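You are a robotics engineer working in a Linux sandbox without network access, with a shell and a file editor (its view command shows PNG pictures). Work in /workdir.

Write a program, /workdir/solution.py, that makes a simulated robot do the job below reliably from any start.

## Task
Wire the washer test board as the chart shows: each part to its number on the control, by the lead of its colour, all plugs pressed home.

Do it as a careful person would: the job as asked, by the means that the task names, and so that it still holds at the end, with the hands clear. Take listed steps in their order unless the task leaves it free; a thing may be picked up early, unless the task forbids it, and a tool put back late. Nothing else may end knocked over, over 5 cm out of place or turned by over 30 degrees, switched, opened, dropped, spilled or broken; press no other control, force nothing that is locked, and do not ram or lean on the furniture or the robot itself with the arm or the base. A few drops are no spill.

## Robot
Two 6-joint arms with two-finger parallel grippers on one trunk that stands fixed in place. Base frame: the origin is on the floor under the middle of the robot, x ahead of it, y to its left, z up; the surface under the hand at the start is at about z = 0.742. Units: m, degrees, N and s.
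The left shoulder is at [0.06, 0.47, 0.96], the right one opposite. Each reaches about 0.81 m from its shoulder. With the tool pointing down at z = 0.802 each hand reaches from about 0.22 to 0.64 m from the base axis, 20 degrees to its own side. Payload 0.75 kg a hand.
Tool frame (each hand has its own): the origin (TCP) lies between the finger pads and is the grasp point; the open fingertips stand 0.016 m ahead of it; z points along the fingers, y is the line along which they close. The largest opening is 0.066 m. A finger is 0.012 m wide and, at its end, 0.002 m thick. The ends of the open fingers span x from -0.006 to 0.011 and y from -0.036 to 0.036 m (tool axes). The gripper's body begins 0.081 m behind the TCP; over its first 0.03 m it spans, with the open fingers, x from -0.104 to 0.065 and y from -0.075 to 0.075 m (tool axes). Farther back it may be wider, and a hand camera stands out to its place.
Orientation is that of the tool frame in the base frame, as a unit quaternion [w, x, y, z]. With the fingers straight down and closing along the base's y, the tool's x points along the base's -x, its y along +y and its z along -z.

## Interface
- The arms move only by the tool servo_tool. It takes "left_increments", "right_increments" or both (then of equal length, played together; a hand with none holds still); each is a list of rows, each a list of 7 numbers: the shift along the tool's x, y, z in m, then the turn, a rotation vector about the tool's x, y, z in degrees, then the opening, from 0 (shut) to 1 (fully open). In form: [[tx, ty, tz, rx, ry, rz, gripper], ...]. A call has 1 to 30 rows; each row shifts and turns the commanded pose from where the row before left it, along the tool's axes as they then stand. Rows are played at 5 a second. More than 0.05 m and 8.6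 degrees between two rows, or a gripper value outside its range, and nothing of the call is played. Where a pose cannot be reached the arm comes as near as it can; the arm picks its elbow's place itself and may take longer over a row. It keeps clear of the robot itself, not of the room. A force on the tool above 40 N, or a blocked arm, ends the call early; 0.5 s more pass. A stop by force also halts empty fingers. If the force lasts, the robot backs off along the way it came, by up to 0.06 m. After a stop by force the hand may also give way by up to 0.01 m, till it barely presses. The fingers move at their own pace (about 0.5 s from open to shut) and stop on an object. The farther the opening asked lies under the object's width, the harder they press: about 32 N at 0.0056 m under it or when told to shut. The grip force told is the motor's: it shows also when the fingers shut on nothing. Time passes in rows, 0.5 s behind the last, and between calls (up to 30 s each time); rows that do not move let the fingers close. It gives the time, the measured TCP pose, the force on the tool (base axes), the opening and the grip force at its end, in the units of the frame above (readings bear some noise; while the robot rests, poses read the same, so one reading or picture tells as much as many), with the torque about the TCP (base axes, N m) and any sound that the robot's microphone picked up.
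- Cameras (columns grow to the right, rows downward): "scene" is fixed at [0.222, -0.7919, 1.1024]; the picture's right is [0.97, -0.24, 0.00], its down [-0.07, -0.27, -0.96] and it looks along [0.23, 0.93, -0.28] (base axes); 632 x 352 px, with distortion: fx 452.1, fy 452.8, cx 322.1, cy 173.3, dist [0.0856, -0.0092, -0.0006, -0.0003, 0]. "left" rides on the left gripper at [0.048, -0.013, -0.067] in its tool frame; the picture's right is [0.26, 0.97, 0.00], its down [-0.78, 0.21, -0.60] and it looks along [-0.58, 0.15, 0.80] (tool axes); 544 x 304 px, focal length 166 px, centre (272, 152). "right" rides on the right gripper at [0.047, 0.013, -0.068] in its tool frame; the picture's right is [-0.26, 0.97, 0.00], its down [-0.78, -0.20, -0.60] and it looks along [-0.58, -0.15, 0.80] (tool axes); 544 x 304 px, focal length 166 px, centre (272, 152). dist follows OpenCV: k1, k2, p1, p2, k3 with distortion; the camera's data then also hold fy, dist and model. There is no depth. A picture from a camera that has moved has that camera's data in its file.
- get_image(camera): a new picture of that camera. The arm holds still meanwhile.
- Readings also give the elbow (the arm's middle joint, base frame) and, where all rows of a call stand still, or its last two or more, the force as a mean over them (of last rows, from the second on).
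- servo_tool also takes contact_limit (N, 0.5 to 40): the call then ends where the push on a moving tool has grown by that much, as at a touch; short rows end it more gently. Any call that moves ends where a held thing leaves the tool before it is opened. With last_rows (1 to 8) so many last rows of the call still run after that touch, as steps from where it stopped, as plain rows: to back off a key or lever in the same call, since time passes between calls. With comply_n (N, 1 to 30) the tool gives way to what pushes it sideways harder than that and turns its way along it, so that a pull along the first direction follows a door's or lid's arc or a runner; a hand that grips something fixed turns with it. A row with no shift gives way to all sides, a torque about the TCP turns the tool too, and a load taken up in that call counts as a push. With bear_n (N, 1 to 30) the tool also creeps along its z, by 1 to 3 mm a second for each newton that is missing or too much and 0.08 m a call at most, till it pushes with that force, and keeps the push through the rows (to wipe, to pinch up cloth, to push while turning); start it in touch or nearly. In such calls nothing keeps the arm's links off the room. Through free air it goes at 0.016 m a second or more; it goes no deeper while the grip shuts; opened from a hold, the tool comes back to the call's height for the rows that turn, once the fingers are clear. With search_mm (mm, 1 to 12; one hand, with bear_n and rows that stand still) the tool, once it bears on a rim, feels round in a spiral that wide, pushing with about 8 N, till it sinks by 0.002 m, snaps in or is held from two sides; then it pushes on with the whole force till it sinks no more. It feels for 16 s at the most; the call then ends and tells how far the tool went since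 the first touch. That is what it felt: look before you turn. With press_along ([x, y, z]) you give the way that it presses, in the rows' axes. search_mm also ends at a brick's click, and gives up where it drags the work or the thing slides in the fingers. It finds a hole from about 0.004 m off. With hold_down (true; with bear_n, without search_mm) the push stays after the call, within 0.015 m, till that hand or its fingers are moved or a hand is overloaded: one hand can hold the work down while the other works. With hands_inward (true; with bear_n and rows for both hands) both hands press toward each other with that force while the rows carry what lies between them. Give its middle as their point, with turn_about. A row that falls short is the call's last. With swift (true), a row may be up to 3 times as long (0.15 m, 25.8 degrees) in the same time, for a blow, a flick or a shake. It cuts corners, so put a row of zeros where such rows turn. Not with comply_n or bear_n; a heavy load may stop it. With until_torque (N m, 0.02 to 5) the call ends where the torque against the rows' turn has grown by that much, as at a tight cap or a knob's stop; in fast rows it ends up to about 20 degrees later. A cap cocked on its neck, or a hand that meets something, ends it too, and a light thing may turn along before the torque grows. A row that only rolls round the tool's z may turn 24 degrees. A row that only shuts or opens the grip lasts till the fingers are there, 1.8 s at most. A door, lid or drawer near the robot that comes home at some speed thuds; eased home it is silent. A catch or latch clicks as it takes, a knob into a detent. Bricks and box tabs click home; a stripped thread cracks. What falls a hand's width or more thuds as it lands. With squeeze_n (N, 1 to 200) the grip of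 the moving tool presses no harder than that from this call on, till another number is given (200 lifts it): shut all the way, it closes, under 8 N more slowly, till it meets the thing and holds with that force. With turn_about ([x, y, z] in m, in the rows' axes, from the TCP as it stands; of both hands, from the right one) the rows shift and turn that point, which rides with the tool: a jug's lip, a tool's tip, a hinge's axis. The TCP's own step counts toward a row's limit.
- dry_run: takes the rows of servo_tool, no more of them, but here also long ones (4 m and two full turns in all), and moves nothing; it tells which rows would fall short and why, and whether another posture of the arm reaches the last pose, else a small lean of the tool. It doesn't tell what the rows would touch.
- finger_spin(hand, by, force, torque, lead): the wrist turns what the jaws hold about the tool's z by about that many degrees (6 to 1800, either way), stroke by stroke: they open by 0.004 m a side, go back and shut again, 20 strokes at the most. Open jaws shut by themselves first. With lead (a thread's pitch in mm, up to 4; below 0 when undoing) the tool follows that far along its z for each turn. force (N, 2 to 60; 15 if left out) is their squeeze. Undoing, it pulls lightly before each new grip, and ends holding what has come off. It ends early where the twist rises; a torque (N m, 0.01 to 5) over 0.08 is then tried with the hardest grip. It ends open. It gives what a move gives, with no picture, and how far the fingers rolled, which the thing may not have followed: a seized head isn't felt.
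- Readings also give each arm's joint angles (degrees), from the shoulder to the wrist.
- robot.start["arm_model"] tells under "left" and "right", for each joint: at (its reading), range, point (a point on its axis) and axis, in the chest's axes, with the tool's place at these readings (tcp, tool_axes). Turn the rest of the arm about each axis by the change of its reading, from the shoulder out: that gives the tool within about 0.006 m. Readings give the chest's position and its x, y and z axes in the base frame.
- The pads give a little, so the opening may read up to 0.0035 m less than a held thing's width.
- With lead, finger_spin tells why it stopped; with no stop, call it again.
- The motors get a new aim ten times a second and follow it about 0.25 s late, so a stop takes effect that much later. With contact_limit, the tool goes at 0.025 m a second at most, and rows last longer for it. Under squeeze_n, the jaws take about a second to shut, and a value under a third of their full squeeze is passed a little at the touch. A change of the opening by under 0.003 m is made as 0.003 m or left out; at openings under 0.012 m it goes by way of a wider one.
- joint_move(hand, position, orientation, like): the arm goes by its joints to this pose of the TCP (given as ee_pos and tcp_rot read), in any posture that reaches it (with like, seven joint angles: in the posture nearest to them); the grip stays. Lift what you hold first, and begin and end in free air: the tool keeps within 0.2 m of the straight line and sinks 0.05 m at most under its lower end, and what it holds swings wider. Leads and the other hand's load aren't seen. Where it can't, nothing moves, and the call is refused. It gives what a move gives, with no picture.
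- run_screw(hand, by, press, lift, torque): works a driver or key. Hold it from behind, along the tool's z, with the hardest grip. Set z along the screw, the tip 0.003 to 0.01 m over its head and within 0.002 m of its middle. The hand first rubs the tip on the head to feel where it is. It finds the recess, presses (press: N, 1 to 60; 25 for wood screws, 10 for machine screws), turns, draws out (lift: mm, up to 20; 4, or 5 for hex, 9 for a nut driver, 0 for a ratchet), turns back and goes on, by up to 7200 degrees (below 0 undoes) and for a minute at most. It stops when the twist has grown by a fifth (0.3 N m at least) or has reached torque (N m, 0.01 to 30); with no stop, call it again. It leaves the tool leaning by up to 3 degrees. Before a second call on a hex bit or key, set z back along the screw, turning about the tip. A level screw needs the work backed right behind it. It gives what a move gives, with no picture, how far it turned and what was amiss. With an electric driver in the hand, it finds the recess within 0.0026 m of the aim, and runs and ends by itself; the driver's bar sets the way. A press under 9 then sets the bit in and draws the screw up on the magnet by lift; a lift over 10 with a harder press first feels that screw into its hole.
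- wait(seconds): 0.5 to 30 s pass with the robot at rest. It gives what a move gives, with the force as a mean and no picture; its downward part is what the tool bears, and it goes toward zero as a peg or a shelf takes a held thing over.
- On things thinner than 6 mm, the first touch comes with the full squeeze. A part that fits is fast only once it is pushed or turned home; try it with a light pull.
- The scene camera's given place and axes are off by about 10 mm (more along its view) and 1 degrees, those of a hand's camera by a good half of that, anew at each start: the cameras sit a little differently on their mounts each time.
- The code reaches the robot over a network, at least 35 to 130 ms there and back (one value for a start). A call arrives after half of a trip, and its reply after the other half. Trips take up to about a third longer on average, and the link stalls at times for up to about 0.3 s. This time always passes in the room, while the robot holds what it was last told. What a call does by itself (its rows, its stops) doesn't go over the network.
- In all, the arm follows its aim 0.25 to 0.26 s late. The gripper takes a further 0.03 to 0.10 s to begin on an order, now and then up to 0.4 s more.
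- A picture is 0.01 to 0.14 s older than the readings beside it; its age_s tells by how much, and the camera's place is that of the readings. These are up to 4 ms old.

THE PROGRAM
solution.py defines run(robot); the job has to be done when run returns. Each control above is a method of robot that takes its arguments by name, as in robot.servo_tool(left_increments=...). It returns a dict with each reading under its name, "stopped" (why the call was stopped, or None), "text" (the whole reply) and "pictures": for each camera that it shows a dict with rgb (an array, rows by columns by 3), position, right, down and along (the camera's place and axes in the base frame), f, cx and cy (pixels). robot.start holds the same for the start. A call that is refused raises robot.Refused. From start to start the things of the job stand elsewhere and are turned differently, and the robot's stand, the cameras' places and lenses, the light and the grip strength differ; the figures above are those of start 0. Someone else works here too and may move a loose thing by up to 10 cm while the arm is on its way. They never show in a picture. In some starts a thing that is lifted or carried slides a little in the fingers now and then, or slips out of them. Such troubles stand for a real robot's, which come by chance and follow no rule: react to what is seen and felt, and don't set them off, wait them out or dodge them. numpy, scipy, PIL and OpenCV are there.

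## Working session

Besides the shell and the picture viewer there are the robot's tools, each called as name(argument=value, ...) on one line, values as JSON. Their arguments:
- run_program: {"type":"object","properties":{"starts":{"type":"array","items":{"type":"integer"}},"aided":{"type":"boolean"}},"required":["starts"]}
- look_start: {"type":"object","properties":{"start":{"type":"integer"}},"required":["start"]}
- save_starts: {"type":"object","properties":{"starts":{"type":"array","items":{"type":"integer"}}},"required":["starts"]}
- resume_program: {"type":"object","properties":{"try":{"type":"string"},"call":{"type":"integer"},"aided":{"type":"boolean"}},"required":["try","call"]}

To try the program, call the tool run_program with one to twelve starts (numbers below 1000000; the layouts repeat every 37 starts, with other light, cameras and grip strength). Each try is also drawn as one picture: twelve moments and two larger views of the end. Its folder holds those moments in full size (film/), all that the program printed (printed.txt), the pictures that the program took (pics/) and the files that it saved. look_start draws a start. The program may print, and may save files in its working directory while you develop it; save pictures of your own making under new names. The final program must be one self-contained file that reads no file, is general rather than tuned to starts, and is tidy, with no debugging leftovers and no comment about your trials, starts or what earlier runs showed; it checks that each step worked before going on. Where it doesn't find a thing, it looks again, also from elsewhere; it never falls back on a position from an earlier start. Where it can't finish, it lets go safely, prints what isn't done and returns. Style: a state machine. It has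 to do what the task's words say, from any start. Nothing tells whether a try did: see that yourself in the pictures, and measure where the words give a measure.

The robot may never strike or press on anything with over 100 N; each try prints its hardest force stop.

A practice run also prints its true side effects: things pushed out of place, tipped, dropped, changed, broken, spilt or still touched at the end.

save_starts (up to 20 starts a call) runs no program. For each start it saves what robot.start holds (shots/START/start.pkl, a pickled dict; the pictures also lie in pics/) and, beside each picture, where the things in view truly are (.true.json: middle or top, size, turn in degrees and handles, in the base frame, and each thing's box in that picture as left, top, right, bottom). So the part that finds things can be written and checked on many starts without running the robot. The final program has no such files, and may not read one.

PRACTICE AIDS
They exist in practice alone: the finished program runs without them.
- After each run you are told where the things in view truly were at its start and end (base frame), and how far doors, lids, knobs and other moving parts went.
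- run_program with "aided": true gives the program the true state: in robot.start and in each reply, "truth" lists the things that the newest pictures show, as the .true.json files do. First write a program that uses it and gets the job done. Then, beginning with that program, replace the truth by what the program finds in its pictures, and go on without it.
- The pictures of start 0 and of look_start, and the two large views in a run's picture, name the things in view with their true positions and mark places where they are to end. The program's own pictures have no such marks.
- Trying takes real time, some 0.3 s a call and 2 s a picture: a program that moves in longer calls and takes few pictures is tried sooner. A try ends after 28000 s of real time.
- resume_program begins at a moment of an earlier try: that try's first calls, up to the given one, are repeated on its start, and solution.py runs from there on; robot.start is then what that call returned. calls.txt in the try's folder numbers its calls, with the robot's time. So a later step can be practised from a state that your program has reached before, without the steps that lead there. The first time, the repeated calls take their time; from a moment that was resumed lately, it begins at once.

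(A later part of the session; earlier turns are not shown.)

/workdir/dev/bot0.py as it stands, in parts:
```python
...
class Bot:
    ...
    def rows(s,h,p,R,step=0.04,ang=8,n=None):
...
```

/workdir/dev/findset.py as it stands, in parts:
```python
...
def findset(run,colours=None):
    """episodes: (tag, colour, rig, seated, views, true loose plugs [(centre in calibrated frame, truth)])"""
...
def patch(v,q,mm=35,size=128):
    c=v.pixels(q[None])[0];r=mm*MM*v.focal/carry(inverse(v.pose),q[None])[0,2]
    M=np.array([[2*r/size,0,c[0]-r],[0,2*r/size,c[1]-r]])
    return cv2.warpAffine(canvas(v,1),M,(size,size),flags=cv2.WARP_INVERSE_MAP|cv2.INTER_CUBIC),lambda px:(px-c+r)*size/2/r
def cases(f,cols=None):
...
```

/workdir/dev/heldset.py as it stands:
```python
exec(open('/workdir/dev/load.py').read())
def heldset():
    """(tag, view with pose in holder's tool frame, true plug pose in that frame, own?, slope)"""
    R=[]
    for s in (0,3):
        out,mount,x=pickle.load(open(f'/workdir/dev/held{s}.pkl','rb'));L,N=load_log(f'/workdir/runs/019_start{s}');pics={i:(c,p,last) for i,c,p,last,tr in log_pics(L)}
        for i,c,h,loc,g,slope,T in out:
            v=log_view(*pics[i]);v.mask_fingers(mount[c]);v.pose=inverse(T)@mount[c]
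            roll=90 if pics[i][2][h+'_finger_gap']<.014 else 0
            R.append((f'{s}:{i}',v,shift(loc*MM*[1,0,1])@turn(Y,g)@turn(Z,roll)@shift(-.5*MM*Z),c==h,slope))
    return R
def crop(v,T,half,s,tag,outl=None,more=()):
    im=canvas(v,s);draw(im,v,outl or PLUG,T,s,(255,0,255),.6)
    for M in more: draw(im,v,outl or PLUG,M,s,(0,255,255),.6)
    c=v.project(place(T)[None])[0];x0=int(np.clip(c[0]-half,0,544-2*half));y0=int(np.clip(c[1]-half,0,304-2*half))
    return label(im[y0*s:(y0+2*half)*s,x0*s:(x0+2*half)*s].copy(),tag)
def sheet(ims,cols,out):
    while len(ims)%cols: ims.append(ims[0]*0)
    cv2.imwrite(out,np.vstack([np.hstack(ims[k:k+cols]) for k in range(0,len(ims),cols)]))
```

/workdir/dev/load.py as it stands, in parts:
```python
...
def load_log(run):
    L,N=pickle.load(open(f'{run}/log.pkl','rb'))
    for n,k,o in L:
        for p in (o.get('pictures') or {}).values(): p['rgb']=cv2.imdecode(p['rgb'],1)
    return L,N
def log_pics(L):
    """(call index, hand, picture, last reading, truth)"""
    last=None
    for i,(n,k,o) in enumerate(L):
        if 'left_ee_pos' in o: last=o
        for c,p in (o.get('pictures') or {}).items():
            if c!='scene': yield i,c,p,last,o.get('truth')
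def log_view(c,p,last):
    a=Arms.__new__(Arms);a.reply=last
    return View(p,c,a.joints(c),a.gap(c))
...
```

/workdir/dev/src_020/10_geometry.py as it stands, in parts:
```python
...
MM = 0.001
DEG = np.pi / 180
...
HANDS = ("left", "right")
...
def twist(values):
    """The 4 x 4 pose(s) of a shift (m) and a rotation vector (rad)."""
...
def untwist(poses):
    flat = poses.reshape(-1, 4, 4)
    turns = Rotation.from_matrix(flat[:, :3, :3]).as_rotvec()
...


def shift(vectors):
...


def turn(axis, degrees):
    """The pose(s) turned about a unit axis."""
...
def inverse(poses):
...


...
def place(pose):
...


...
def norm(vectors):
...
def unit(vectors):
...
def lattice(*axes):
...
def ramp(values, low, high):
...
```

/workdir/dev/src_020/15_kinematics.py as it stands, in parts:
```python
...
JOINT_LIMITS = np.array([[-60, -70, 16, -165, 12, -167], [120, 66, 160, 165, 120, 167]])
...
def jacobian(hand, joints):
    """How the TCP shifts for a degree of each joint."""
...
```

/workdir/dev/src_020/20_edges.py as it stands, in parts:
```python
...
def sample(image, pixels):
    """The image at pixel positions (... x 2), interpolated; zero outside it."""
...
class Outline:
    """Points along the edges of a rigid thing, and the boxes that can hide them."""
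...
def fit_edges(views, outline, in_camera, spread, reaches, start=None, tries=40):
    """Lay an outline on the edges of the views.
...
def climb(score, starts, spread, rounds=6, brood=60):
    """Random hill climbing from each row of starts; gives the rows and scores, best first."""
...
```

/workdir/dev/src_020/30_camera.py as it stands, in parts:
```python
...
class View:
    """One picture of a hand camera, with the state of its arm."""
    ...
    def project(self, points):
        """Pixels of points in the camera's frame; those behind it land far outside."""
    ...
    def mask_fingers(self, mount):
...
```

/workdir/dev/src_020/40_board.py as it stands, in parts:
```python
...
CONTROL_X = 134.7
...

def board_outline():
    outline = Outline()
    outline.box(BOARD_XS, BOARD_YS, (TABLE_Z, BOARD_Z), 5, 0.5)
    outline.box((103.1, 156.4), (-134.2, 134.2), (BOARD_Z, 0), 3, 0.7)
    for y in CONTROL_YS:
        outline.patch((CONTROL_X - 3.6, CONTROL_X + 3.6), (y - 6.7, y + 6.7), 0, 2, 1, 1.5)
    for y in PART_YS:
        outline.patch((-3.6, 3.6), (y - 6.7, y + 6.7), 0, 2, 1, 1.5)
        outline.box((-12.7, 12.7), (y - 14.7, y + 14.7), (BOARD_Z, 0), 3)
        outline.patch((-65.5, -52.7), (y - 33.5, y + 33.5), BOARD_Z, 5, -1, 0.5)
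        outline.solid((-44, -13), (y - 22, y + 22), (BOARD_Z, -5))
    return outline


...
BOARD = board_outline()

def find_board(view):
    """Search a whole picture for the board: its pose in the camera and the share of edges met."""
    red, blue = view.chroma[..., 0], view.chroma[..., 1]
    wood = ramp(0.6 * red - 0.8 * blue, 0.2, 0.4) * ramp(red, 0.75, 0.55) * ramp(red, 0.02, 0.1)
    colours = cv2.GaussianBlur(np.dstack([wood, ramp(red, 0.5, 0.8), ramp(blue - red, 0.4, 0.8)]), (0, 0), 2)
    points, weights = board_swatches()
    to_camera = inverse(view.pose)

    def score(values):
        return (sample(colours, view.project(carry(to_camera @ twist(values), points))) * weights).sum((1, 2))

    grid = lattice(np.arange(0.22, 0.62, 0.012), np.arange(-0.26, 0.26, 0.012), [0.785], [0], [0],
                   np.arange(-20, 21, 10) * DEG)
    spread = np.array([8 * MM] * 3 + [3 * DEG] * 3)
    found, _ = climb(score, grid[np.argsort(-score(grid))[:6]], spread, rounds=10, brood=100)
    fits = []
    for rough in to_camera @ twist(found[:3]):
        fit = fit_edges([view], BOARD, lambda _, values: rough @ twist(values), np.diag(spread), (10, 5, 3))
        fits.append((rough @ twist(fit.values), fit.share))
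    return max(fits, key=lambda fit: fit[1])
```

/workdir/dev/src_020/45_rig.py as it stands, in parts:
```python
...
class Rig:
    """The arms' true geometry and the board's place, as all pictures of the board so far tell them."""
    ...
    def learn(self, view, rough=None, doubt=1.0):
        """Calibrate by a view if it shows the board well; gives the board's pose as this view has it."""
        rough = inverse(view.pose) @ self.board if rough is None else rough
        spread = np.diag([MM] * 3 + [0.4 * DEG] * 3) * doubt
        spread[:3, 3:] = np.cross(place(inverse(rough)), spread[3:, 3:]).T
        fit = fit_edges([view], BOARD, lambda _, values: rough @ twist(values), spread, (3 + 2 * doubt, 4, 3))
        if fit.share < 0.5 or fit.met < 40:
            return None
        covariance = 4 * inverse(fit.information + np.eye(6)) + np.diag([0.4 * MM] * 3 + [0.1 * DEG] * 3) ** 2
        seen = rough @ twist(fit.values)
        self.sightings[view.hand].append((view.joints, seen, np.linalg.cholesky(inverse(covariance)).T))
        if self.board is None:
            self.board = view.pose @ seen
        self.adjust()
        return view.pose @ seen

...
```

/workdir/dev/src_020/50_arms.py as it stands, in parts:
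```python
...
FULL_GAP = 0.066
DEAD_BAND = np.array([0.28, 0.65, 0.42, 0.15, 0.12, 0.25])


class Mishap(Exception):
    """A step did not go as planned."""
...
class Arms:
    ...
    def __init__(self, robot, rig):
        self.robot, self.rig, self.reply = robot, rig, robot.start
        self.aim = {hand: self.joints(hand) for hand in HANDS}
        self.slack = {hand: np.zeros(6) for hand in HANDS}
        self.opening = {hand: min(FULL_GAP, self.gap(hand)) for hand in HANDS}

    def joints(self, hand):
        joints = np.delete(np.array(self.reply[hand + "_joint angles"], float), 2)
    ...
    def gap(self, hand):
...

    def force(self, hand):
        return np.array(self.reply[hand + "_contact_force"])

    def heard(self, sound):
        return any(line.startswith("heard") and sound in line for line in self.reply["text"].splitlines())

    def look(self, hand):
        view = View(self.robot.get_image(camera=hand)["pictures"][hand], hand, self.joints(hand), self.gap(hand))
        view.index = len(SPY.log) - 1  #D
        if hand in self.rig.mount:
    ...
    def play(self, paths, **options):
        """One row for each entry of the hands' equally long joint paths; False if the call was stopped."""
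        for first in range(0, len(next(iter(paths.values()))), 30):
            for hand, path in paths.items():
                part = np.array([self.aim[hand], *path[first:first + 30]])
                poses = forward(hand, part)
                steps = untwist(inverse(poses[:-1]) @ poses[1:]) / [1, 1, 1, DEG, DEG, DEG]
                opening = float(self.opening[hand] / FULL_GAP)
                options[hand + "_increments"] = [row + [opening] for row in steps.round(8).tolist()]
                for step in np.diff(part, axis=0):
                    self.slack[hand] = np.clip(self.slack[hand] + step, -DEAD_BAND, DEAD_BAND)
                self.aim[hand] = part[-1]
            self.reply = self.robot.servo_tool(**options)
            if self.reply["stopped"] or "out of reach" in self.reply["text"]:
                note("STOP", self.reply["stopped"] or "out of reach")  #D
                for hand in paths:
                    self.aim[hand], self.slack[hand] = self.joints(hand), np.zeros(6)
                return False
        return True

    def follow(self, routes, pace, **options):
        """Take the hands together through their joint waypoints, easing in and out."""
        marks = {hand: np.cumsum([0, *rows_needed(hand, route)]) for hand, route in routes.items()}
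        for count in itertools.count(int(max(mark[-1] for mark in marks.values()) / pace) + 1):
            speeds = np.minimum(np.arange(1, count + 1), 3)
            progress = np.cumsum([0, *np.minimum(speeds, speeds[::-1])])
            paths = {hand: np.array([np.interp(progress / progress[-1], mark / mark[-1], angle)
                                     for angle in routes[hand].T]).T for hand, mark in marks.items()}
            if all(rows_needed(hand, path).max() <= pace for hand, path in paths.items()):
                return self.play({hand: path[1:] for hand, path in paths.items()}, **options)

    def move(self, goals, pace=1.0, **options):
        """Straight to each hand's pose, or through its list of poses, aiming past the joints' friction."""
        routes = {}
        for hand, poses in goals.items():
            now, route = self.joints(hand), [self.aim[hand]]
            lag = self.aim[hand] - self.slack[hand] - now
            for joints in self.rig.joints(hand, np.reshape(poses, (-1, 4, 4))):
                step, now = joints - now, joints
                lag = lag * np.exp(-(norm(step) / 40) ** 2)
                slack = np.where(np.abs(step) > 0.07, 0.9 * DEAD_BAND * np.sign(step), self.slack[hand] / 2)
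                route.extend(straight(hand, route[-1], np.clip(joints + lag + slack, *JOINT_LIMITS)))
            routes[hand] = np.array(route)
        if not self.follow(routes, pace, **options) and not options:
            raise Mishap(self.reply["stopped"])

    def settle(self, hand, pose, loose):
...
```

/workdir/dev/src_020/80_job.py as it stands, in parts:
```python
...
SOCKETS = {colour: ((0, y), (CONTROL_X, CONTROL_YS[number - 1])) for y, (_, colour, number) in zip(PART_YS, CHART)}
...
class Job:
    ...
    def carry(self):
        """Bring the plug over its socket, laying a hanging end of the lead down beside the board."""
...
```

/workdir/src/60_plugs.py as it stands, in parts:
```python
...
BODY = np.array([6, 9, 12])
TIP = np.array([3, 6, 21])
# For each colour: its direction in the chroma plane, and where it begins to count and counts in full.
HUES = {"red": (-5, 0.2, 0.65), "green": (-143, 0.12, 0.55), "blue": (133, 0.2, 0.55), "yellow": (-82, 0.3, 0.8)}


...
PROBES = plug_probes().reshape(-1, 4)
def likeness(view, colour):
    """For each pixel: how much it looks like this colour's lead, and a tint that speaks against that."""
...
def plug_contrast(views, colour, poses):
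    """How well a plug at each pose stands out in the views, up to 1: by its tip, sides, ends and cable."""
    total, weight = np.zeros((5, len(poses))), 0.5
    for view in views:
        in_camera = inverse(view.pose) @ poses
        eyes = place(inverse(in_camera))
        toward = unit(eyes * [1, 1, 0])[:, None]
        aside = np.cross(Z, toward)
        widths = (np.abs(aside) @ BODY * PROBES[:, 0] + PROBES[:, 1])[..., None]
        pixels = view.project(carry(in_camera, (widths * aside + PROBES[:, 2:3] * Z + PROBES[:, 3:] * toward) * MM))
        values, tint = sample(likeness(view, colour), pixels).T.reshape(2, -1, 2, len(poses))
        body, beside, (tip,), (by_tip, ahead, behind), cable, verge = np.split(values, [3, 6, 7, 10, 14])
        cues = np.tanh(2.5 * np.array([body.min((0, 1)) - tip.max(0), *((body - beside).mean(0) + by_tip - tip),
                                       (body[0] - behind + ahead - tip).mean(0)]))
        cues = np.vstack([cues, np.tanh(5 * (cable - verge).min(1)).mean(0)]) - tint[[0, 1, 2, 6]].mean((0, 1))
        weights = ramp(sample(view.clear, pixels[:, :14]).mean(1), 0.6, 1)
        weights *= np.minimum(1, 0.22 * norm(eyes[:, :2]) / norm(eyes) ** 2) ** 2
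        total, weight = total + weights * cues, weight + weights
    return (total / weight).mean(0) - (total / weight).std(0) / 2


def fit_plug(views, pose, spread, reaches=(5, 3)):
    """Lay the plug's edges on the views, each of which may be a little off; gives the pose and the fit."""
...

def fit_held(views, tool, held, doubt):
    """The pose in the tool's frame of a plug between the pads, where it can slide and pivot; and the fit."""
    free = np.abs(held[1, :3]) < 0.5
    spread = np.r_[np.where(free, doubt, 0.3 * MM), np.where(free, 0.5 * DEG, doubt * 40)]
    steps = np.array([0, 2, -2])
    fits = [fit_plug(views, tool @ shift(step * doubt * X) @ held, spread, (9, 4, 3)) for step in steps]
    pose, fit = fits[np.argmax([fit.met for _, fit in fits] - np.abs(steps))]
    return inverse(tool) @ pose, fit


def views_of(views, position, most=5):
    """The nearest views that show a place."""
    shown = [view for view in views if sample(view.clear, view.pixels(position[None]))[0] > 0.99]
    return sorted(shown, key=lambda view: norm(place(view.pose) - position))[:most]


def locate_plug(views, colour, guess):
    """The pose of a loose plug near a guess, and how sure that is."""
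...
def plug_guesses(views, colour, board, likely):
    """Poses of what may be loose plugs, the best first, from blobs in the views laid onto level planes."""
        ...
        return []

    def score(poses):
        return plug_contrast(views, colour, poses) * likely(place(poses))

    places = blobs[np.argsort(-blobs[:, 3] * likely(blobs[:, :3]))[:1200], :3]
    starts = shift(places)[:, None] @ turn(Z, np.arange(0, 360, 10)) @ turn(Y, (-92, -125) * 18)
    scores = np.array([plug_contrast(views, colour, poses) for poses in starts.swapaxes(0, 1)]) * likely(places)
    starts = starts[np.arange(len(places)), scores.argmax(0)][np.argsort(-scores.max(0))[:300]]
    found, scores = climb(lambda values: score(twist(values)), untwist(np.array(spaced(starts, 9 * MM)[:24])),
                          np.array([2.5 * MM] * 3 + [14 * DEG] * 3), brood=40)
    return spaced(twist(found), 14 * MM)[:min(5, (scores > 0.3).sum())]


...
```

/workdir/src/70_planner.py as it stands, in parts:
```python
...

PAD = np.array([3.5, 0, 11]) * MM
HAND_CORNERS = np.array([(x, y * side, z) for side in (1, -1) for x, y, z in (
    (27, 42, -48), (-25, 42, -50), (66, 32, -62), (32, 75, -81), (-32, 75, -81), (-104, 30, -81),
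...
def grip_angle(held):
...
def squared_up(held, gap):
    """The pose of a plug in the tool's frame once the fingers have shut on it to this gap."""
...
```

View /workdir/view/f4.png

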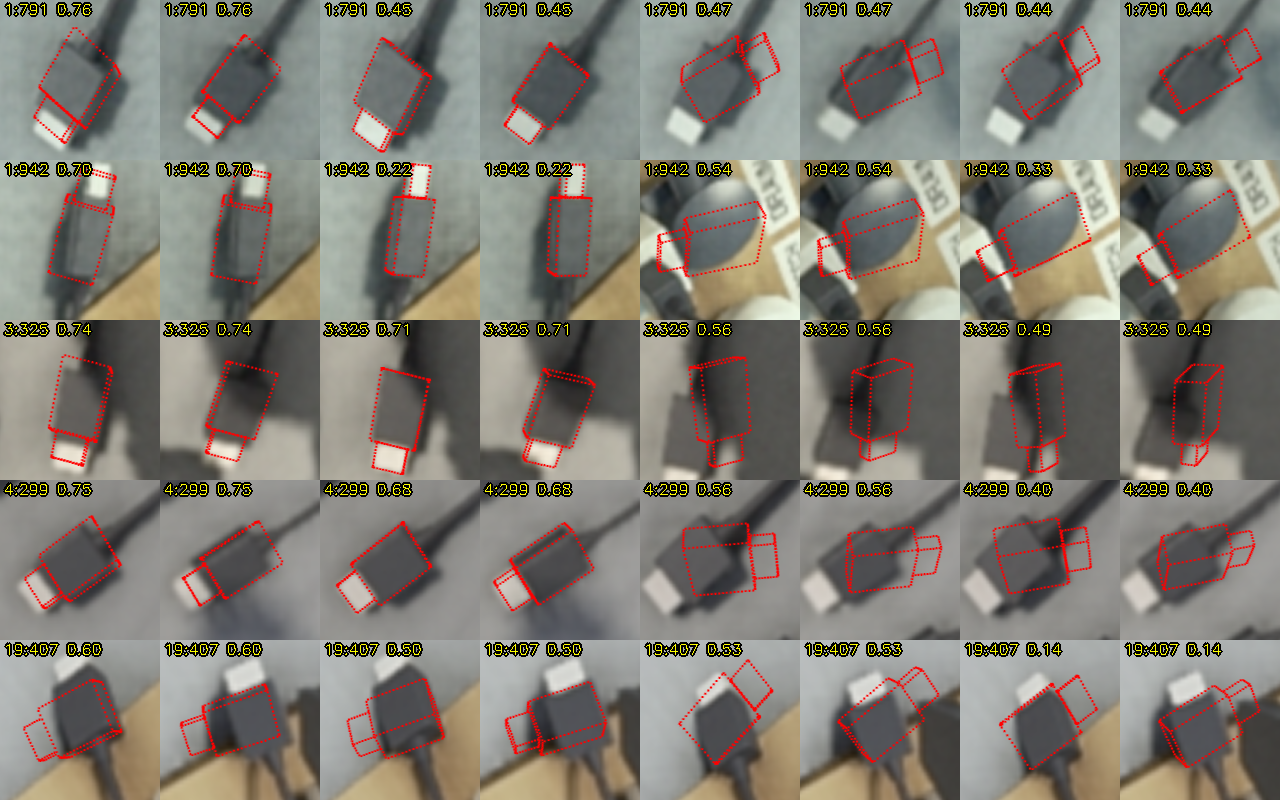

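```bash
cd /workdir && cat > /tmp/r.py <<'EOF'
exec(open('/workdir/dev/findset.py').read())
for tag,col,rig,pl,W,T in cases('/tmp/find20.pkl',['black']):
  if tag not in('020_1:791','020_1:942','020_3:391'): continue
  G=plug_guesses(W,col,rig.board,pl.likely);g=G[0]
  U=views_of(W,place(g));P,sc=locate_plug(U,col,g)
  for view in U[:2]:
        poses=P[None];in_camera = inverse(view.pose) @ poses
        eyes = place(inverse(in_camera))
        toward = unit(eyes * [1, 1, 0])[:, None]
        aside = np.cross(Z, toward)
        widths = (np.abs(aside) @ BODY * PROBES[:, 0] + PROBES[:, 1])[..., None]
        pixels = view.project(carry(in_camera, (widths * aside + PROBES[:, 2:3] * Z + PROBES[:, 3:] * toward) * MM))
        values, tint = sample(likeness(view, col), pixels).T.reshape(2, -1, 2, len(poses))
        print(tag,*[(v[...,0]*100).round().astype(int).ravel() for v in np.split(values, [3, 6, 7, 10, 14])],tint[[0,1,2,6]].ravel().round(1))
EOF
python3 /tmp/r.py
```

```text
020_1:791 [ 99 108 101 105 101 102] [ 75 160  71 164  69 154] [13 10] [64 84 55 57 69 70] [147 147 146 146 146 146 145 145] [ 77 178  69 158  69 146   0 141] [0. 0. 0. 0. 0. 0. 0. 0.]
020_1:791 [146 144 143 146 141 147] [101 153  92 163  98 148] [29 30] [79 92 72 72 89 90] [154 154 145 145 147 147 149 149] [ 94 164  91 118  83 112  82 102] [0. 0. 0. 0. 0. 0. 0. 0.]
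020_1:942 [100 119 100 124 100 118] [ 94 164  77 171  76 105] [ 6 15] [ 61  60  56  50 145 171] [153 153 144 144 124 124 113 113] [138 184  64 165  55 177  44  67] [0. 0. 0. 0. 0. 0. 0. 0.]
020_1:942 [115 143 115 141 116 136] [111 169  99 182  84 113] [20 39] [ 75  72  66  64 159 177] [167 167 152 152 149 149 141 141] [134 189  93 186  64 165  63  95] [0. 0. 0. 0. 0. 0. 0. 0.]
020_3:391 [117 117 114 121 115 121] [ 66 221  70 216  65 198] [14 14] [ 57 175  48  52  60 205] [149 149 142 142 149 149 165 165] [ 60 167  68 142  75 154 158 165] [0. 0. 0. 0. 0. 0. 0. 0.]
020_3:391 [120 125 121 128 123 123] [ 63 131  68 198  66 186] [11 10] [ 63 154  46  48  68 151] [145 145 141 141 141 141 148 148] [ 71 181  72 168  87 166 158 100] [0. 0. 0. 0. 0. 0. 0. 0.]
```

```bash
cd /workdir && python3 - <<'EOF'
p='src/60_plugs.py';s=open(p).read()
a=s.index("        cues = np.tanh(2.5");b=s.index("        weights = ramp(sample(view.clear, pixels[:, :14])")
s=s[:a]+'''        sides, rear = (np.maximum(step, -0.4 * step).mean(0) for step in (body - beside, body[0] - behind))
        cues = [body.min((0, 1)) - tip.max(0), *(sides + by_tip - tip), rear + (ahead - tip).mean(0),
                np.minimum(cable - verge, 0.6).mean((0, 1)) + np.maximum((cable - verge).min(1), 0).mean(0)]
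        cues = np.tanh(2.5 * (cues - body.std((0, 1)))) - tint[[0, 1, 2, 6]].mean((0, 1))
'''+s[b:]
a=s.index("    starts = starts[np.arange(len(places))");
s=s[:a]+'''    starts = spaced(starts.reshape(-1, 4, 4)[np.argsort(-scores.T.ravel())[:500]], 12 * MM)[:24]
    found, scores = climb(lambda values: score(twist(values)), untwist(starts),
                          np.array([2.5 * MM] * 3 + [14 * DEG] * 3), brood=40)
    return spaced(twist(found), 14 * MM)[:min(5, (scores > 0.25).sum())]


def spaced(poses, distance):
    """The plug poses without those whose ends both lie this near to an earlier one's."""
    ends, kept = carry(poses, np.outer([1, -1], BODY * Z * MM)), [0]
    for index in range(1, len(poses)):
        if norm(ends[kept] - ends[index]).max(1).min() > distance:
            kept.append(index)
    return poses[kept]
'''
open(p,'w').write(s)
EOF
(python3 dev/t_find.py /tmp/find20.pkl black,blue > /tmp/a.txt & python3 dev/t_find.py /tmp/find20.pkl green > /tmp/b.txt; wait; cat /tmp/a.txt /tmp/b.txt)
```

```text
020_1:791 bla t[90, 90] 2|| *69/65(2mm +6) *67/75(8mm +2) *27/49(7mm +3) *67/75(8mm +7) *62/64(9mm -11)
020_1:860 bla t[79] 3|| 42/14 26/31 29/33 *46/19(6mm +5) *64/-8(7mm -3)
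020_1:882 bla t[82] 3|| 54/42 34/58 *70/50(2mm -4) 46/23 29/33
020_1:942 bla t[83] 3|| *73/62(3mm -5) 34/22 44/47 32/38 33/36
020_1:954 blu t[90, 90] 2|| *74/73(5mm +4) *76/74(5mm +4) *50/11(3mm -45) *43/15(6mm -8) *39/22(6mm -15)
020_1:1001 blu t[71] 2|| *66/70(2mm -1) *31/29(1mm +2) 44/3 *37/28(3mm +9) *34/25(3mm +27)
020_3:325 bla t[90, 90] 2|| *68/70(1mm +7) *69/72(5mm +0) *37/42(5mm -5) 45/42 31/22
020_3:368 bla t[78] 3|| *73/69(3mm -5) 36/49 15/43 34/30 46/28
020_3:391 bla t[84] 3|| *78/73(3mm -6) *77/69(4mm +1) 22/52 38/46 34/36
020_3:418 bla t[84] 3|| *79/65(2mm +0) 50/45 31/45 30/13 25/39
020_3:430 blu t[90, 90] 2|| *75/73(2mm +2) *70/72(2mm +5) *42/51(4mm +6) *56/10(2mm +4) *41/34(4mm -35)
020_3:483 blu t[68] 2|| *77/63(2mm +1) *49/25(5mm +8) *48/-10(6mm +23) *44/19(4mm +12) 47/28
020_3:498 blu t[68] 2|| *76/66(3mm +2) *59/25(4mm +48) *48/23(2mm -7) *61/-3(11mm +21) *47/24(10mm +27)
020_4:299 bla t[90, 90] 2|| *69/70(3mm +6) *76/73(3mm +5) *34/39(6mm -4) *33/28(5mm -3) 18/34
020_4:336 bla t[66] 3|| *73/68(2mm +3) *47/28(4mm +11) *37/39(11mm +39) *64/60(8mm -3) 39/37
020_4:390 blu t[90, 90] 2|| *76/74(3mm +5) *43/28(3mm -36) *33/56(6mm +7) *36/16(5mm +11) *29/36(6mm -12)
020_4:428 blu t[79] 2|| *70/71(4mm +4) 62/72 *43/19(2mm -24) *30/37(7mm -11) *34/20(8mm +28)
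020_19:355 bla t[90, 90] 2|| *68/71(1mm +2) *67/70(1mm +2) *35/22(4mm -2) 45/21 *35/30(3mm -16)
020_19:371 bla t[90, 90] 2|| *71/72(1mm +5) *70/62(1mm -1) *32/24(2mm -14) *38/16(5mm -40) 47/46
020_19:407 bla t[53] 3|| *66/62(4mm +11) *67/71(3mm +0) *35/55(2mm +17) *42/43(9mm +41) 25/37
020_19:471 blu t[90, 86] 2|| *70/73(1mm +4) *63/71(1mm +2) *40/-15(7mm -47) 35/21 32/31
020_19:517 blu t[63] 2|| *78/51(2mm +5) *37/41(6mm +27) *43/-30(3mm +17) 52/48 64/48
020_19:531 blu t[63] 2|| *78/61(3mm +4) *46/21(6mm +9) *75/62(4mm +13) *40/37(5mm +26) *43/38(3mm +28)
020_35:309 bla t[90, 90] 3|| *70/72(1mm -3) *71/68(3mm -3) 33/49 *68/70(9mm +10) *66/69(8mm -6)
020_35:377 bla t[44] 3|| *60/60(9mm +7) 34/35 38/38 37/59 37/7
020_35:458 blu t[98, 90] 2|| *76/70(1mm -2) *70/69(4mm -16) *24/52(10mm -15) *33/29(7mm -14) 31/52
020_35:496 blu t[71] 2|| *67/74(11mm +3) *48/16(10mm -4) *60/75(12mm +6) *44/-9(10mm -42) 24/28
020_0:45 gre t[90, 90] 2|| *75/75(2mm -1) *73/73(2mm -1) *60/10(2mm -2) *45/33(2mm -0) 64/77
020_0:122 gre t[44] 3|| *43/65(9mm +50) 51/61 *47/61(2mm +28) *40/30(11mm +31) 31/40
020_0:299 gre t[49] 2|| *54/69(6mm +32) *43/27(9mm +18) 54/40 53/70 34/15
020_0:611 gre t[90] 2|| *74/74(2mm +1) *33/35(6mm +7) 51/76 *56/0(4mm -19) 48/31
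020_1:45 gre t[90, 90] 2|| *72/74(4mm +11) *60/73(5mm +3) *36/2(8mm -32) *48/10(8mm +4) 59/75
020_1:101 gre t[84] 2|| *64/76(4mm +4) *61/76(7mm +8) *41/9(2mm -23) 25/38 *34/-18(6mm -60)
020_1:299 gre t[90] 2|| *65/74(2mm -17) *48/3(4mm -29) *65/73(8mm -17) *24/25(6mm -41) 37/0
020_3:45 gre t[90, 90] 2|| *67/73(6mm +2) *63/74(7mm +2) *37/43(4mm -12) *40/23(7mm -17) *46/-3(6mm -0)
020_3:99 gre t[90] 2|| *74/77(9mm -4) *31/43(5mm -0) *43/26(9mm +2) *36/41(5mm -2) 22/34
020_4:45 gre t[90, 90] 2|| *70/74(6mm +5) *67/74(6mm +6) *49/-2(5mm +1) *29/53(7mm -3) *38/13(7mm +14)
020_4:93 gre t[90] 2|| *72/75(6mm -2) *47/7(6mm +13) *55/-1(2mm +0) *33/38(6mm -11) 24/35
020_19:45 gre t[90, 90] 2|| *74/74(2mm +2) *76/73(2mm -2) *36/44(1mm -5) *55/10(1mm +0) *57/4(3mm -11)
020_19:91 gre t[84] 2|| *71/74(1mm -1) *46/4(3mm -14) *28/22(4mm -35) 31/26 21/41
020_35:45 gre t[90, 90] 2|| *69/75(8mm +4) *60/74(11mm +5) 30/63 *38/46(11mm -9) *49/-1(7mm +1)
020_35:91 gre t[84] 2|| 66/73 *53/0(7mm +4) 33/45 *40/13(8mm -54) *29/24(7mm -37)
```

```bash
cd /workdir && cat dev/presses.py | head -40; cat dev/stiff.py | head -40; grep -E "hover|pressed|held" runs/020_start1/trace.txt | head -24 | cut -c1-150;  grep -E "hover|pressed" runs/020_start35/trace.txt | head -12 | cut -c1-150
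```

```text
import sys,glob,re,numpy as np
np.set_printoptions(suppress=True,linewidth=200,precision=1)
vec=lambda l:[np.array(x.split(),float) for x in re.findall(r'\[([^\]]*)\]',l)]
for d in sorted(sum((glob.glob('/workdir/runs/'+g) for g in sys.argv[1:]),[])):
    o='';print(d[14:],end='')
    for l in open(d+'/trace.txt'):
        w=l.split();k=w[2];t=float(w[1][1:])
        if k=='=====': name=w[3][:3]+('P' if '(0,' in l else 'C')+w[-1][0]
        if k=='held': held=w[-9] if 0 else l.split('moved')[0].split()[-1];share=l.split('[')[0].split()[-2]
        if k=='hover': print(f'\n{w[0]} {name} a{float(held):.0f} s{float(share):.2f}',vec(l)[0][:2],end='')
        if k=='pressed': print(' ',w[3]+('!' if 'True' in l else ''),vec(l)[0][:3],'%.0fs'%(t-t0) if 'search' in l else '',end='')
        if k in('pressed','hover'): t0=t
    print()
exec(open('/workdir/dev/load.py').read())
def J6(h,q):
    T=forward(h,q+np.vstack([np.zeros(6),np.eye(6)*.01]))
    return np.c_[place(T[1:])-place(T[0]),Rotation.from_matrix(T[1:,:3,:3]@T[0,:3,:3].T).as_rotvec()].T/(.01*DEG)

for s in (0,1,3,4,19,35):
    L,N=pickle.load(open(f'/workdir/runs/020_start{s}/log.pkl','rb'))
    for h in HANDS:
        a=Arms.__new__(Arms);a.reply=L[0][2];C=C0=forward(h,a.joints(h));Q=[];Cs=[];Tq=[]
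        for n,k,o in L[1:]:
            if n!='servo_tool' or h+'_increments' not in k: continue
            if 'bear_n' in k or o['stopped']: break
            for r in k[h+'_increments']: C=C@twist(np.r_[r[:3],np.array(r[3:6])*DEG])
            if len(k[h+'_increments'])==30: continue
            a.reply=o;q=a.joints(h);Q.append(q);Cs.append(inverse(C0)@C);Tq.append(-J6(h,q).T@np.r_[o[h+'_contact_force'],o[h+'_ft_torque']])
        Q,Cs,Tq=map(np.array,(Q,Cs,Tq))
        err=lambda x:solve(h,C0@twist(x[:6]*([MM]*3+[DEG]*3))@Cs)-Q
        f=least_squares(lambda x:(err(x)-Tq*x[6:12]).ravel(),np.r_[np.zeros(6),np.ones(6)],loss='soft_l1',f_scale=.2)
        E=err(f.x)
        print(s,h[0],'D',f.x[:6].round(1),'deg/Nm',f.x[6:].round(2),'res',f.fun.reshape(-1,6).std(0).round(2),'E',E.mean(0).round(2),E.std(0).round(2),'T',Tq.std(0).round(2))
59 t87 held right 0.587 64 [6.9 15.5] 77.2 moved [-0.0 2.5] -5.43
63 t95 held left right 0.753 161 [6.6 16.9] 81.8 moved [-0.3 1.4] 4.62
71 t104 held left right 0.732 139 [-4.1 18.6] 134 moved [-0.2 -0.3] -0.83
77 t109 held left right 0.761 148 [5.1 15.4] 29.7 moved [0.1 0.6] -0.32
81 t124 held right 0.652 68 [4.3 15.9] 32.6 moved [-0.8 0.6] 2.94
84 t127 hover [-0.7 0.1 -4.2 -0.3 -0.2 0.1] [54 46 71 -33 45 68]
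85 t128 pressed 8 False [-0.9 1.2 1.2 -0.2 -0.6 -0.0] [-6.1 -5.5 10.8]
86 t138 STOP stopped in row 4 (right hand): it sank and bears again, or is held from two sides; the commanded pose is now the measured one
86 t138 pressed 25 search_mm False [-6.1 0.7 8.1 -2.4 -7.6 -0.1] [0.9 -0.3 0.9]
87 t140 pressed 30 False [-7.0 1.2 8.5 -2.3 -8.4 0.2] [-17.7 -17.1 23]
91 t143 held right 0.694 77.2 [5.3 12.1] 40.3 moved [1.0 -3.8] 7.67
97 t149 hover [-0.5 -0.6 -3.1 -0.1 -0.3 -0.1] [56 45 77 -48 41 82]
98 t150 pressed 8 False [-0.3 0.5 1.8 -0.5 -0.7 0.1] [-2.6 -1.8 7.4]
99 t155 STOP stopped in row 4 (right hand): it sank and bears again, or is held from two sides; the commanded pose is now the measured one
99 t155 pressed 25 search_mm True [-2.2 0.5 10.1 -0.8 -2.8 -0.0] [-1.7 -1.7 3.1]
117 t175 held right 0.664 71 [4.9 18.1] 71.3 moved [-1.6 2.7] -3.67
122 t189 held left right 0.64 112 [5.1 19.6] 75.6 moved [0.2 1.5] 4.32
130 t199 held left right 0.739 156 [0.3 23] 166 moved [-0.5 1.0] 0.581
137 t205 held left right 0.647 118 [5.3 13.5] 44.9 moved [-0.3 -0.3] -0.122
141 t219 held right 0.678 65.1 [5.3 13.6] 47 moved [0.0 0.1] 2.16
146 t223 hover [-0.4 0.3 -2.6 0.0 0.0 -0.2] [45 60 51 -45 40 66]
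147 t224 pressed 8 False [-1.8 2.3 -3.8 -0.7 -0.6 -0.4] [1.6 1.9 1.7]
148 t236 STOP stopped in row 4 (right hand): it sank and bears again, or is held from two sides; the commanded pose is now the measured one
148 t236 pressed 25 search_mm False [-2.7 0.4 6.6 -1.8 -3.6 -1.7] [-3.2 -0.9 2.8]
87 t127 hover [0.1 0.4 -4.7 0.0 -0.0 -0.1] [52 39 83 -31 46 73]
88 t128 pressed 8 False [-0.7 0.2 2.0 -0.1 -0.3 0.0] [-5.7 -4.4 11.5]
89 t132 pressed 25 search_mm True [-1.1 0.5 9.3 -0.5 -1.6 -0.0] [-0.4 -1.2 4.3]
133 t196 hover [-0.4 0.3 -5.2 -0.1 0.1 0.3] [41 52 59 -27 47 57]
134 t198 pressed 8 False [-2.0 2.9 0.0 -0.4 -0.5 -0.3] [-5.4 -5.5 6.2]
135 t212 pressed 25 search_mm True [-1.9 -0.4 9.8 -1.9 -3.1 -1.2] [-2.9 -2.1 0.3]
179 t275 hover [0.3 -0.1 -3.0 0.0 0.0 0.0] [49 31 97 -33 40 70]
180 t277 pressed 8 False [-0.9 -0.8 0.8 0.4 -0.7 0.1] [-4.0 2.8 11.1]
181 t282 pressed 25 search_mm True [-1.3 -0.0 8.7 0.8 -2.2 -0.0] [-1.7 3.4 0.1]
222 t344 hover [0.5 0.4 -3.3 -0.2 0.1 0.1] [48 58 51 -41 50 67]
223 t346 pressed 8 False [0.5 -0.2 1.5 0.1 -0.5 0.3] [-4.9 2.1 8.9]
224 t350 pressed 25 search_mm True [-0.6 -0.0 9.4 0.4 -0.7 0.3] [-1.2 1.4 2.8]
```

```bash
cd /workdir && grep -h MISHAP runs/020_*/trace.txt | cut -c1-210 | awk '{$1="";$2="";print}' | sort | uniq -c | sort -rn | head -20; python3 - <<'EOF'
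import pickle,collections
for s in (0,1,3,4,19,35):
    L,N=pickle.load(open(f'/workdir/runs/020_start{s}/log.pkl','rb'))
    print(s,[(i,l[7:30]) for i,(n,k,o) in enumerate(L) for l in o.get('text','').splitlines() if l.startswith('heard') and 'snap' not in l])
print([l for l in L[89][2]['text'].splitlines()])
EOF
```

```text
      9   MISHAP hand_over the other hand got no hold of the plug
      1   MISHAP pick stopped in row 6 (left hand): the held thing left the tool; the commanded pose is now the measured one
      1   MISHAP pick stopped in row 4 (right hand): the force on the tool passed its limit at 40 N (the readings are from after the stop); the commanded pose is now the measured one
      1   MISHAP pick stopped in row 4 (left hand): the held thing left the tool; the commanded pose is now the measured one
      1   MISHAP pick stopped in row 1 (right hand): the force on the tool passed its limit at 42 N (the readings are from after the stop); the commanded pose is now the measured one
      1   MISHAP meet stopped in row 5 (right hand): the held thing left the tool; the commanded pose is now the measured one
      1   MISHAP meet stopped in row 4 (right hand): the force on the tool passed its limit at 40 N (the readings are from after the stop); the commanded pose is now the measured one
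      1   MISHAP meet stopped in row 3 (right hand): the force on the tool passed its limit at 40 N (the readings are from after the stop); the commanded pose is now the measured one
      1   MISHAP insert stopped in row 8 (right hand): the force on the tool passed its limit at 40 N (the readings are from after the stop); the commanded pose is now the measured one
      1   MISHAP hand_over the plug has slipped out
      1   MISHAP hand_over stopped in row 1 (left hand): the arm was blocked; the commanded pose is now the measured one
0 []
1 [(592, 'thud')]
3 []
4 []
19 []
35 []
['time: 132.5', 'left_ee_pos: [0.2994, 0.3871, 1.02]', 'left_tcp_rot: [0.002, 0.027, 1.0, 0.015]', 'left_contact_force: [0.2, -0.6, 0.4]', 'left_mean force: [2.86, -0.49, 0.74]', 'left_ft_torque: [-0.04, 0.03, 0.08]', 'left_finger_gap: 0.032', 'left_gripper_force: 0.0', 'left_joint angles: [20.4, -19.2, 0.0, 117.4, -1.6, 82.1, 17.5]', 'left_elbow: [0.0198, 0.4849, 1.263]', 'right_ee_pos: [0.4511, -0.0837, 0.8046]', 'right_tcp_rot: [0.25, 0.013, 0.968, 0.001]', 'right_contact_force: [-0.4, -1.2, 4.3]', 'right_mean force: [-4.49, -3.28, 12.12]', 'right_ft_torque: [0.09, 0.09, 0.04]', 'right_finger_gap: 0.017', 'right_gripper_force: 32.8', 'right_joint angles: [52.8, 40.4, 0.0, 84.2, -34.8, 42.8, 77.7]', 'right_elbow: [0.205, -0.279, 1.1499]', "right joints allow a turn about the tool's z of: [90.0, -250.0]", 'the right tool went since the first touch: [0.0, 0.0002, -0.0075]', 'chest position: [-0.0002, 0.0001, 0.96]', 'chest axes: [[1.0, 0.0, 0.0002], [0.0, 1.0, 0.0001], [-0.0002, -0.0001, 1.0]]', 'heard: snap', 'stopped in row 4 (right hand): it sank and bears again, or is held from two sides; the commanded pose is now the measured one']
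```

```bash
cd /workdir && python3 - <<'EOF'
import pickle,collections,numpy as np
for s in (0,1,3,4,19,35):
    L,N=pickle.load(open(f'/workdir/runs/020_start{s}/log.pkl','rb'))
    D=collections.defaultdict(list)
    for i,(n,k,o) in enumerate(L):
        for t in o.get('truth') or []:
            if 'plug' not in t['name'] and 'lead' not in t['name']: D[t['name']].append(t.get('centre') or t.get('top'))
    print(s,{k:np.ptp(np.array(v),axis=0).round(3).tolist() for k,v in D.items()})
EOF
cat runs/020_start0/printed.txt | tail -5; ls shots | wc -l; python3 -c "
import json,glob,collections
c=collections.Counter(t['name'] for f in glob.glob('/workdir/shots/*/pics/*.true.json') for t in (lambda d:d if isinstance(d,list) else d.get('things',[]))(json.load(open(f))));print(c)"
```

```text
0 {'wiring chart': [0.0, 0.0, 0.0]}
1 {'wiring chart': [0.0, 0.0, 0.0], 'insulating tape': [0.0, 0.0, 0.0]}
3 {'wiring chart': [0.0, 0.0, 0.0]}
4 {'wiring chart': [0.0, 0.0, 0.0], 'insulating tape': [0.0, 0.0, 0.0]}
19 {'wiring chart': [0.0, 0.0, 0.0]}
35 {'wiring chart': [0.0, 0.0, 0.0], 'insulating tape': [0.0, 0.0, 0.0]}
In hand_over: the other hand got no hold of the plug
In hand_over: the other hand got no hold of the plug
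In insert: stopped in row 8 (right hand): the force on the tool passed its limit at 40 N (the readings are from after the stop); the commanded pose is now the measured one
In meet: stopped in row 4 (right hand): the force on the tool passed its limit at 40 N (the readings are from after the stop); the commanded pose is now the measured one
real 1651 s, cpu 47 s, pics 177
40
Counter({'yellow plug': 240, 'green plug': 240, 'black plug': 240, 'red plug': 237, 'blue plug': 234, 'yellow lead': 120, 'red lead': 120, 'blue lead': 120, 'green lead': 120, 'black lead': 120, 'wiring chart': 66})
```

```bash
cd /workdir && cat > /tmp/r.py <<'EOF'
exec(open('/workdir/dev/findset.py').read())
def mouth(socket):
    o=Outline();x,y=socket;o.patch((x-3.6,x+3.6),(y-6.7,y+6.7),0,1.5,1);return o
ALL=[s for p in SOCKETS.values() for s in p]
E=[];F=[]
for run in ('020_start3','020_start35','020_start19','020_start4','020_start1'):
  for tag,col,rig,seated,V,T in findset(run):
    for v in V:
        if v.state!='find': continue
        rough=inverse(v.pose)@rig.board;spread=np.diag([MM]*3+[.4*DEG]*3)*2;spread[:3,3:]=np.cross(place(inverse(rough)),spread[3:,3:]).T
        fit=fit_edges([v],BOARD,lambda _,x:rough@twist(x),spread,(7,4,3));seen=rough@twist(fit.values)
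        for s in ALL:
            p=carry(seen,np.array([[*s,0]])*MM)
            if norm(p[0])>.27 or sample(v.clear,v.project(carry(seen,mouth(s).rows[:,:3]))).min()<.99: continue
            f=fit_edges([v],mouth(s),lambda _,x:seen@shift(x),np.diag([.7*MM]*3),(3,2))
            (F if s in seated else E).append((f.share,fit.share,norm(p[0])))
E=np.array(E);F=np.array(F);print(len(E),np.percentile(E[:,0],[2,10,25,50,75,90]),len(F),np.percentile(F[:,0],[50,75,90,98,100]))
print(np.percentile(np.r_[E[:,1],F[:,1]],[2,10,50]))
EOF
python3 /tmp/r.py
```

```text
62 [0.648 0.858 0.889 0.918 0.937 0.95 ] 128 [0.414 0.461 0.499 0.591 0.745]
[0.51  0.52  0.587]
```

```bash
cd /workdir && python3 - <<'EOF'
def sub(p,*pairs):
    s=open(p).read()
    for a,b in pairs:
        assert s.count(a)==1,(p,a,s.count(a))
        s=s.replace(a,b)
    open(p,'w').write(s)
open('dev/ed.py','w').write('''def sub(p,*pairs):
    p='/workdir/src/'+p;s=open(p).read()
    for a,b in pairs:
        assert s.count(a)==1,(p,a,s.count(a))
        s=s.replace(a,b)
    open(p,'w').write(s)
def between(p,a,b,new):
    p='/workdir/src/'+p;s=open(p).read();i=s.index(a);j=s.index(b,i+1) if b else len(s)
    open(p,'w').write(s[:i]+new+s[j:])
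''')
exec(open('dev/ed.py').read())
sub('40_board.py',('''def find_board(view):''','''def fit_board(view, rough, doubt):
    """The board's pose in the camera, near a rough one; and the fit."""
    spread = np.diag([MM] * 3 + [0.4 * DEG] * 3) * doubt
    spread[:3, 3:] = np.cross(place(inverse(rough)), spread[3:, 3:]).T
    fit = fit_edges([view], BOARD, lambda _, values: rough @ twist(values), spread, (3 + 2 * doubt, 4, 3))
    return rough @ twist(fit.values), fit


def is_empty(view, board, socket):
    """Whether the view, with the board at this pose in the camera, plainly shows the socket's bare mouth."""
    mouth = Outline()
    add_mouth(mouth, *socket)
    fit = fit_edges([view], mouth, lambda _, values: board @ shift(values), np.eye(3) * 0.7 * MM, (3, 2))
    return fit.share > 0.82 and sample(view.clear, view.project(carry(board, mouth.rows[:, :3]))).min() > 0.99


def find_board(view):'''),
('''def board_outline():''','''def add_mouth(outline, x, y):
    outline.patch((x - 3.6, x + 3.6), (y - 6.7, y + 6.7), 0, 2, 1, 1.5)


def board_outline():'''),
('''outline.patch((CONTROL_X - 3.6, CONTROL_X + 3.6), (y - 6.7, y + 6.7), 0, 2, 1, 1.5)''','add_mouth(outline, CONTROL_X, y)'),
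('''outline.patch((-3.6, 3.6), (y - 6.7, y + 6.7), 0, 2, 1, 1.5)''','add_mouth(outline, 0, y)'))
between('45_rig.py','        rough = inverse(view.pose) @ self.board if','        self.sightings[view.hand].append','''        seen, fit = fit_board(view, inverse(view.pose) @ self.board if rough is None else rough, doubt)
        if fit.share < 0.5 or fit.met < 40:
            return None
        covariance = 4 * inverse(fit.information + np.eye(6)) + np.diag([0.4 * MM] * 3 + [0.1 * DEG] * 3) ** 2
''')
sub('50_arms.py',
('''DEAD_BAND = np.array([0.28, 0.65, 0.42, 0.15, 0.12, 0.25])
''','''# For each joint: how far friction keeps it from its aim (degrees), and its stiffness (N m a degree).
DEAD_BAND = np.array([0.28, 0.65, 0.42, 0.15, 0.12, 0.25])
STIFFNESS = np.array([0.75, 4.6, 4.0, 1.36, 0.65, 0.18])
'''),
('''        self.opening = {hand: min(FULL_GAP, self.gap(hand)) for hand in HANDS}
''','''        self.opening = {hand: min(FULL_GAP, self.gap(hand)) for hand in HANDS}
        self.sounds = set()
'''),
('''    def force(self, hand):
        return np.array(self.reply[hand + "_contact_force"])

    def heard(self, sound):
        return any(line.startswith("heard") and sound in line for line in self.reply["text"].splitlines())

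    def look(self, hand):
        view = View(self.robot.get_image(camera=hand)["pictures"][hand], hand, self.joints(hand), self.gap(hand))
''','''    def lag(self, hand):
        """How far the load keeps the joints from their aim."""
        return self.aim[hand] - self.slack[hand] - self.joints(hand)

    def listen(self, reply):
        for line in reply["text"].splitlines():
            self.sounds.update(sound for sound in ("snap", "pop") if line.startswith("heard") and sound in line)
        return reply

    def look(self, hand):
        picture = self.listen(self.robot.get_image(camera=hand))["pictures"][hand]
        view = View(picture, hand, self.joints(hand), self.gap(hand))
'''),
("self.reply = self.robot.servo_tool(**options)","self.reply = self.listen(self.robot.servo_tool(**options))"),
('''            now, route = self.joints(hand), [self.aim[hand]]
            lag = self.aim[hand] - self.slack[hand] - now
''','''            now, lag, route = self.joints(hand), self.lag(hand), [self.aim[hand]]
'''),
('''    def move(self, goals, pace=1.0, **options):''','''    def move(self, goals, pace=1.0):'''),
('''        if not self.follow(routes, pace, **options) and not options:
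            raise Mishap(self.reply["stopped"])
''','''        if not self.follow(routes, pace):
            raise Mishap(self.reply["stopped"] or "a pose was out of reach")

    def bear(self, hand, pose, force, lag):
        """Wind up the soft joints so that the tool, at this pose, presses straight down with a force."""
        joints = self.rig.joints(hand, pose)
        sinking = self.rig.joints(hand, shift(-MM * Z) @ pose) - joints
        torques = -force * jacobian(hand, joints)[2] / DEG
        aim = joints + lag + 0.9 * DEAD_BAND * np.tanh(sinking / 0.03) + torques / STIFFNESS
        self.follow({hand: np.array([self.aim[hand], np.clip(aim, *JOINT_LIMITS)])}, 0.15)
'''),
('''    def follow(self, routes, pace, **options):''','''    def follow(self, routes, pace):'''),
('''for hand, path in paths.items()}, **options)''','''for hand, path in paths.items()})'''))
between('60_plugs.py','def fit_held','def views_of','''def fit_held(views, tool, held):
    """The pose in the tool's frame of a plug between the pads, where it can slide and pivot; and the fit."""
    free = np.abs(held[1, :3]) < 0.5
    spread = np.r_[np.where(free, 2 * MM, 0.3 * MM), np.where(free, 0.5 * DEG, 4.5 * DEG)]
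    found = []
    for changes in (lattice((0, 4, -4), [0], [0]), lattice([0], (0, 5, -5), np.arange(-60, 61, 12))):
        for across, along, angle in changes:
            start = shift(PAD + across * MM * X) @ turn(Y, angle) @ shift(-PAD) @ held @ shift(along * MM * Z)
            pose, fit = fit_plug(views, tool @ start, spread, (9, 4, 3))
            found.append((fit.met * fit.share - (abs(across) + abs(along)) / 3 - abs(angle) / 15, pose, fit))
        _, pose, fit = max(found, key=lambda entry: entry[0])
        if fit.share > 0.57:
            break
    return inverse(tool) @ pose, fit


''')
sub('60_plugs.py',('''TIP = np.array([3, 6, 21])
''','''TIP = np.array([3, 6, 21])
# The middle of the fingers' pads in the tool frame.
PAD = np.array([3.5, 0, 11]) * MM
'''))
sub('70_planner.py',('PAD = np.array([3.5, 0, 11]) * MM\n',''))
EOF
cat > dev/t_held2.py <<'EOF'
exec(open('/workdir/dev/findset.py').read())
ims=[]
for run in sys.argv[1:]:
    L,N=load_log('/workdir/runs/'+run);pics={i:(c,p,last,tr) for i,c,p,last,tr in log_pics(L)}
    H=[];rig=None
    for n in N:
        if n[0]=='state': rig=Rig();vars(rig).update(pickle.loads(n[3])['rig'])
        if n[0]=='shot' and n[1]=='held':
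            if H and H[-1][1][-1][2]==n[2]-1: H[-1][1].append(n)
            else: H.append((rig,[n]))
    for rig,S in H:
        V=[];holder=None
        for n in S:
            c,p,la,_=pics[n[2]];v=log_view(c,p,la);v.pose=n[4];V.append(v)
            if .008<v.gap<.019: holder=v
            else: v.mask_fingers(rig.mount[c])
        if holder is None: continue
        tool=holder.pose@inverse(rig.mount[holder.hand]);old=inverse(tool)@S[0][4]@S[0][3]
        f0=fit_plug(V,tool@old,[.3*MM]*3+[.5*DEG]*3,(4,3))[1]
        if f0.share>.57: continue
        new,f=fit_held(V,tool,squared_up(old,holder.gap))
        print(run,S[0][2],len(V),'%.2f %.0f -> %.2f %.0f'%(f0.share,f0.met,f.share,f.met),'%.0f -> %.0f'%(grip_angle(old),grip_angle(new)),(place(new)[::2]/MM).round())
        v=holder;ims.append(crop(v,inverse(v.pose)@tool@new,50,2,'%s %d'%(run[9:],S[0][2])))
sheet(ims[:36],6,'view/h2.png')
EOF
python3 dev/t_held2.py 020_start0 020_start1 020_start4
```

```text
020_start0 160 1 0.38 49 -> 0.65 74 87 -> 49 [ 3. 12.]
020_start0 164 2 0.47 102 -> 0.65 129 79 -> 46 [ 4. 11.]
020_start0 188 2 0.53 100 -> 0.52 105 135 -> 122 [-9. 26.]
020_start0 195 2 0.51 96 -> 0.68 111 41 -> 5 [ 8. 17.]
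020_start0 200 1 0.53 58 -> 0.76 69 36 -> 5 [ 8. 18.]
020_start0 210 1 0.38 42 -> 0.53 68 37 -> 65 [2. 7.]
020_start0 220 1 0.36 40 -> 0.54 66 40 -> 63 [2. 7.]
020_start0 230 1 0.40 44 -> 0.53 67 37 -> 65 [1. 8.]
020_start0 243 2 0.30 60 -> 0.59 68 43 -> -29 [ 4. 15.]
020_start0 261 2 0.28 58 -> 0.60 63 46 -> -24 [ 3. 16.]
020_start0 281 2 0.38 65 -> 0.68 98 47 -> -26 [ 5. 15.]
020_start0 359 1 0.49 49 -> 0.64 79 49 -> 113 [-1.  9.]
020_start0 369 1 0.53 55 -> 0.65 81 53 -> 113 [-0.  8.]
020_start0 383 2 0.48 99 -> 0.67 150 60 -> 114 [-1.  7.]
020_start0 392 2 0.53 103 -> 0.52 100 135 -> 135 [-9. 24.]
020_start0 426 1 0.57 61 -> 0.58 62 39 -> 38 [ 2. 15.]
020_start0 529 2 0.33 69 -> 0.65 124 86 -> 30 [-0. 25.]
020_start0 552 2 0.31 64 -> 0.68 127 90 -> 31 [-1. 26.]
020_start0 572 2 0.38 86 -> 0.69 130 99 -> 30 [-1. 25.]
020_start0 591 2 0.37 82 -> 0.68 129 103 -> 31 [-1. 25.]
020_start0 636 2 0.51 102 -> 0.50 101 135 -> 135 [-4. 20.]
020_start0 663 1 0.57 64 -> 0.54 74 43 -> 68 [ 8. 10.]
020_start0 686 1 0.47 55 -> 0.59 69 50 -> 32 [7. 1.]
020_start1 153 1 0.47 45 -> 0.52 48 39 -> 25 [ 4. 10.]
020_start1 247 1 0.42 48 -> 0.78 96 49 -> 64 [1. 1.]
020_start1 258 2 0.36 74 -> 0.53 130 55 -> 112 [3. 8.]
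020_start1 279 2 0.41 81 -> 0.73 160 55 -> 83 [1. 2.]
020_start1 549 1 0.49 59 -> 0.61 89 33 -> 74 [7. 9.]
020_start1 562 1 0.42 50 -> 0.63 96 33 -> 100 [4. 6.]
020_start1 571 1 0.43 52 -> 0.61 93 31 -> 100 [4. 6.]
020_start1 587 2 0.41 78 -> 0.67 157 36 -> 102 [4. 6.]
020_start1 625 1 0.48 58 -> 0.56 73 76 -> 93 [ 9. 20.]
020_start1 628 2 0.53 94 -> 0.67 132 85 -> 94 [ 9. 20.]
020_start4 151 1 0.50 62 -> 0.49 65 74 -> 75 [ 6. 17.]
020_start4 420 1 0.47 52 -> 0.47 51 26 -> 26 [ 4. 16.]
```

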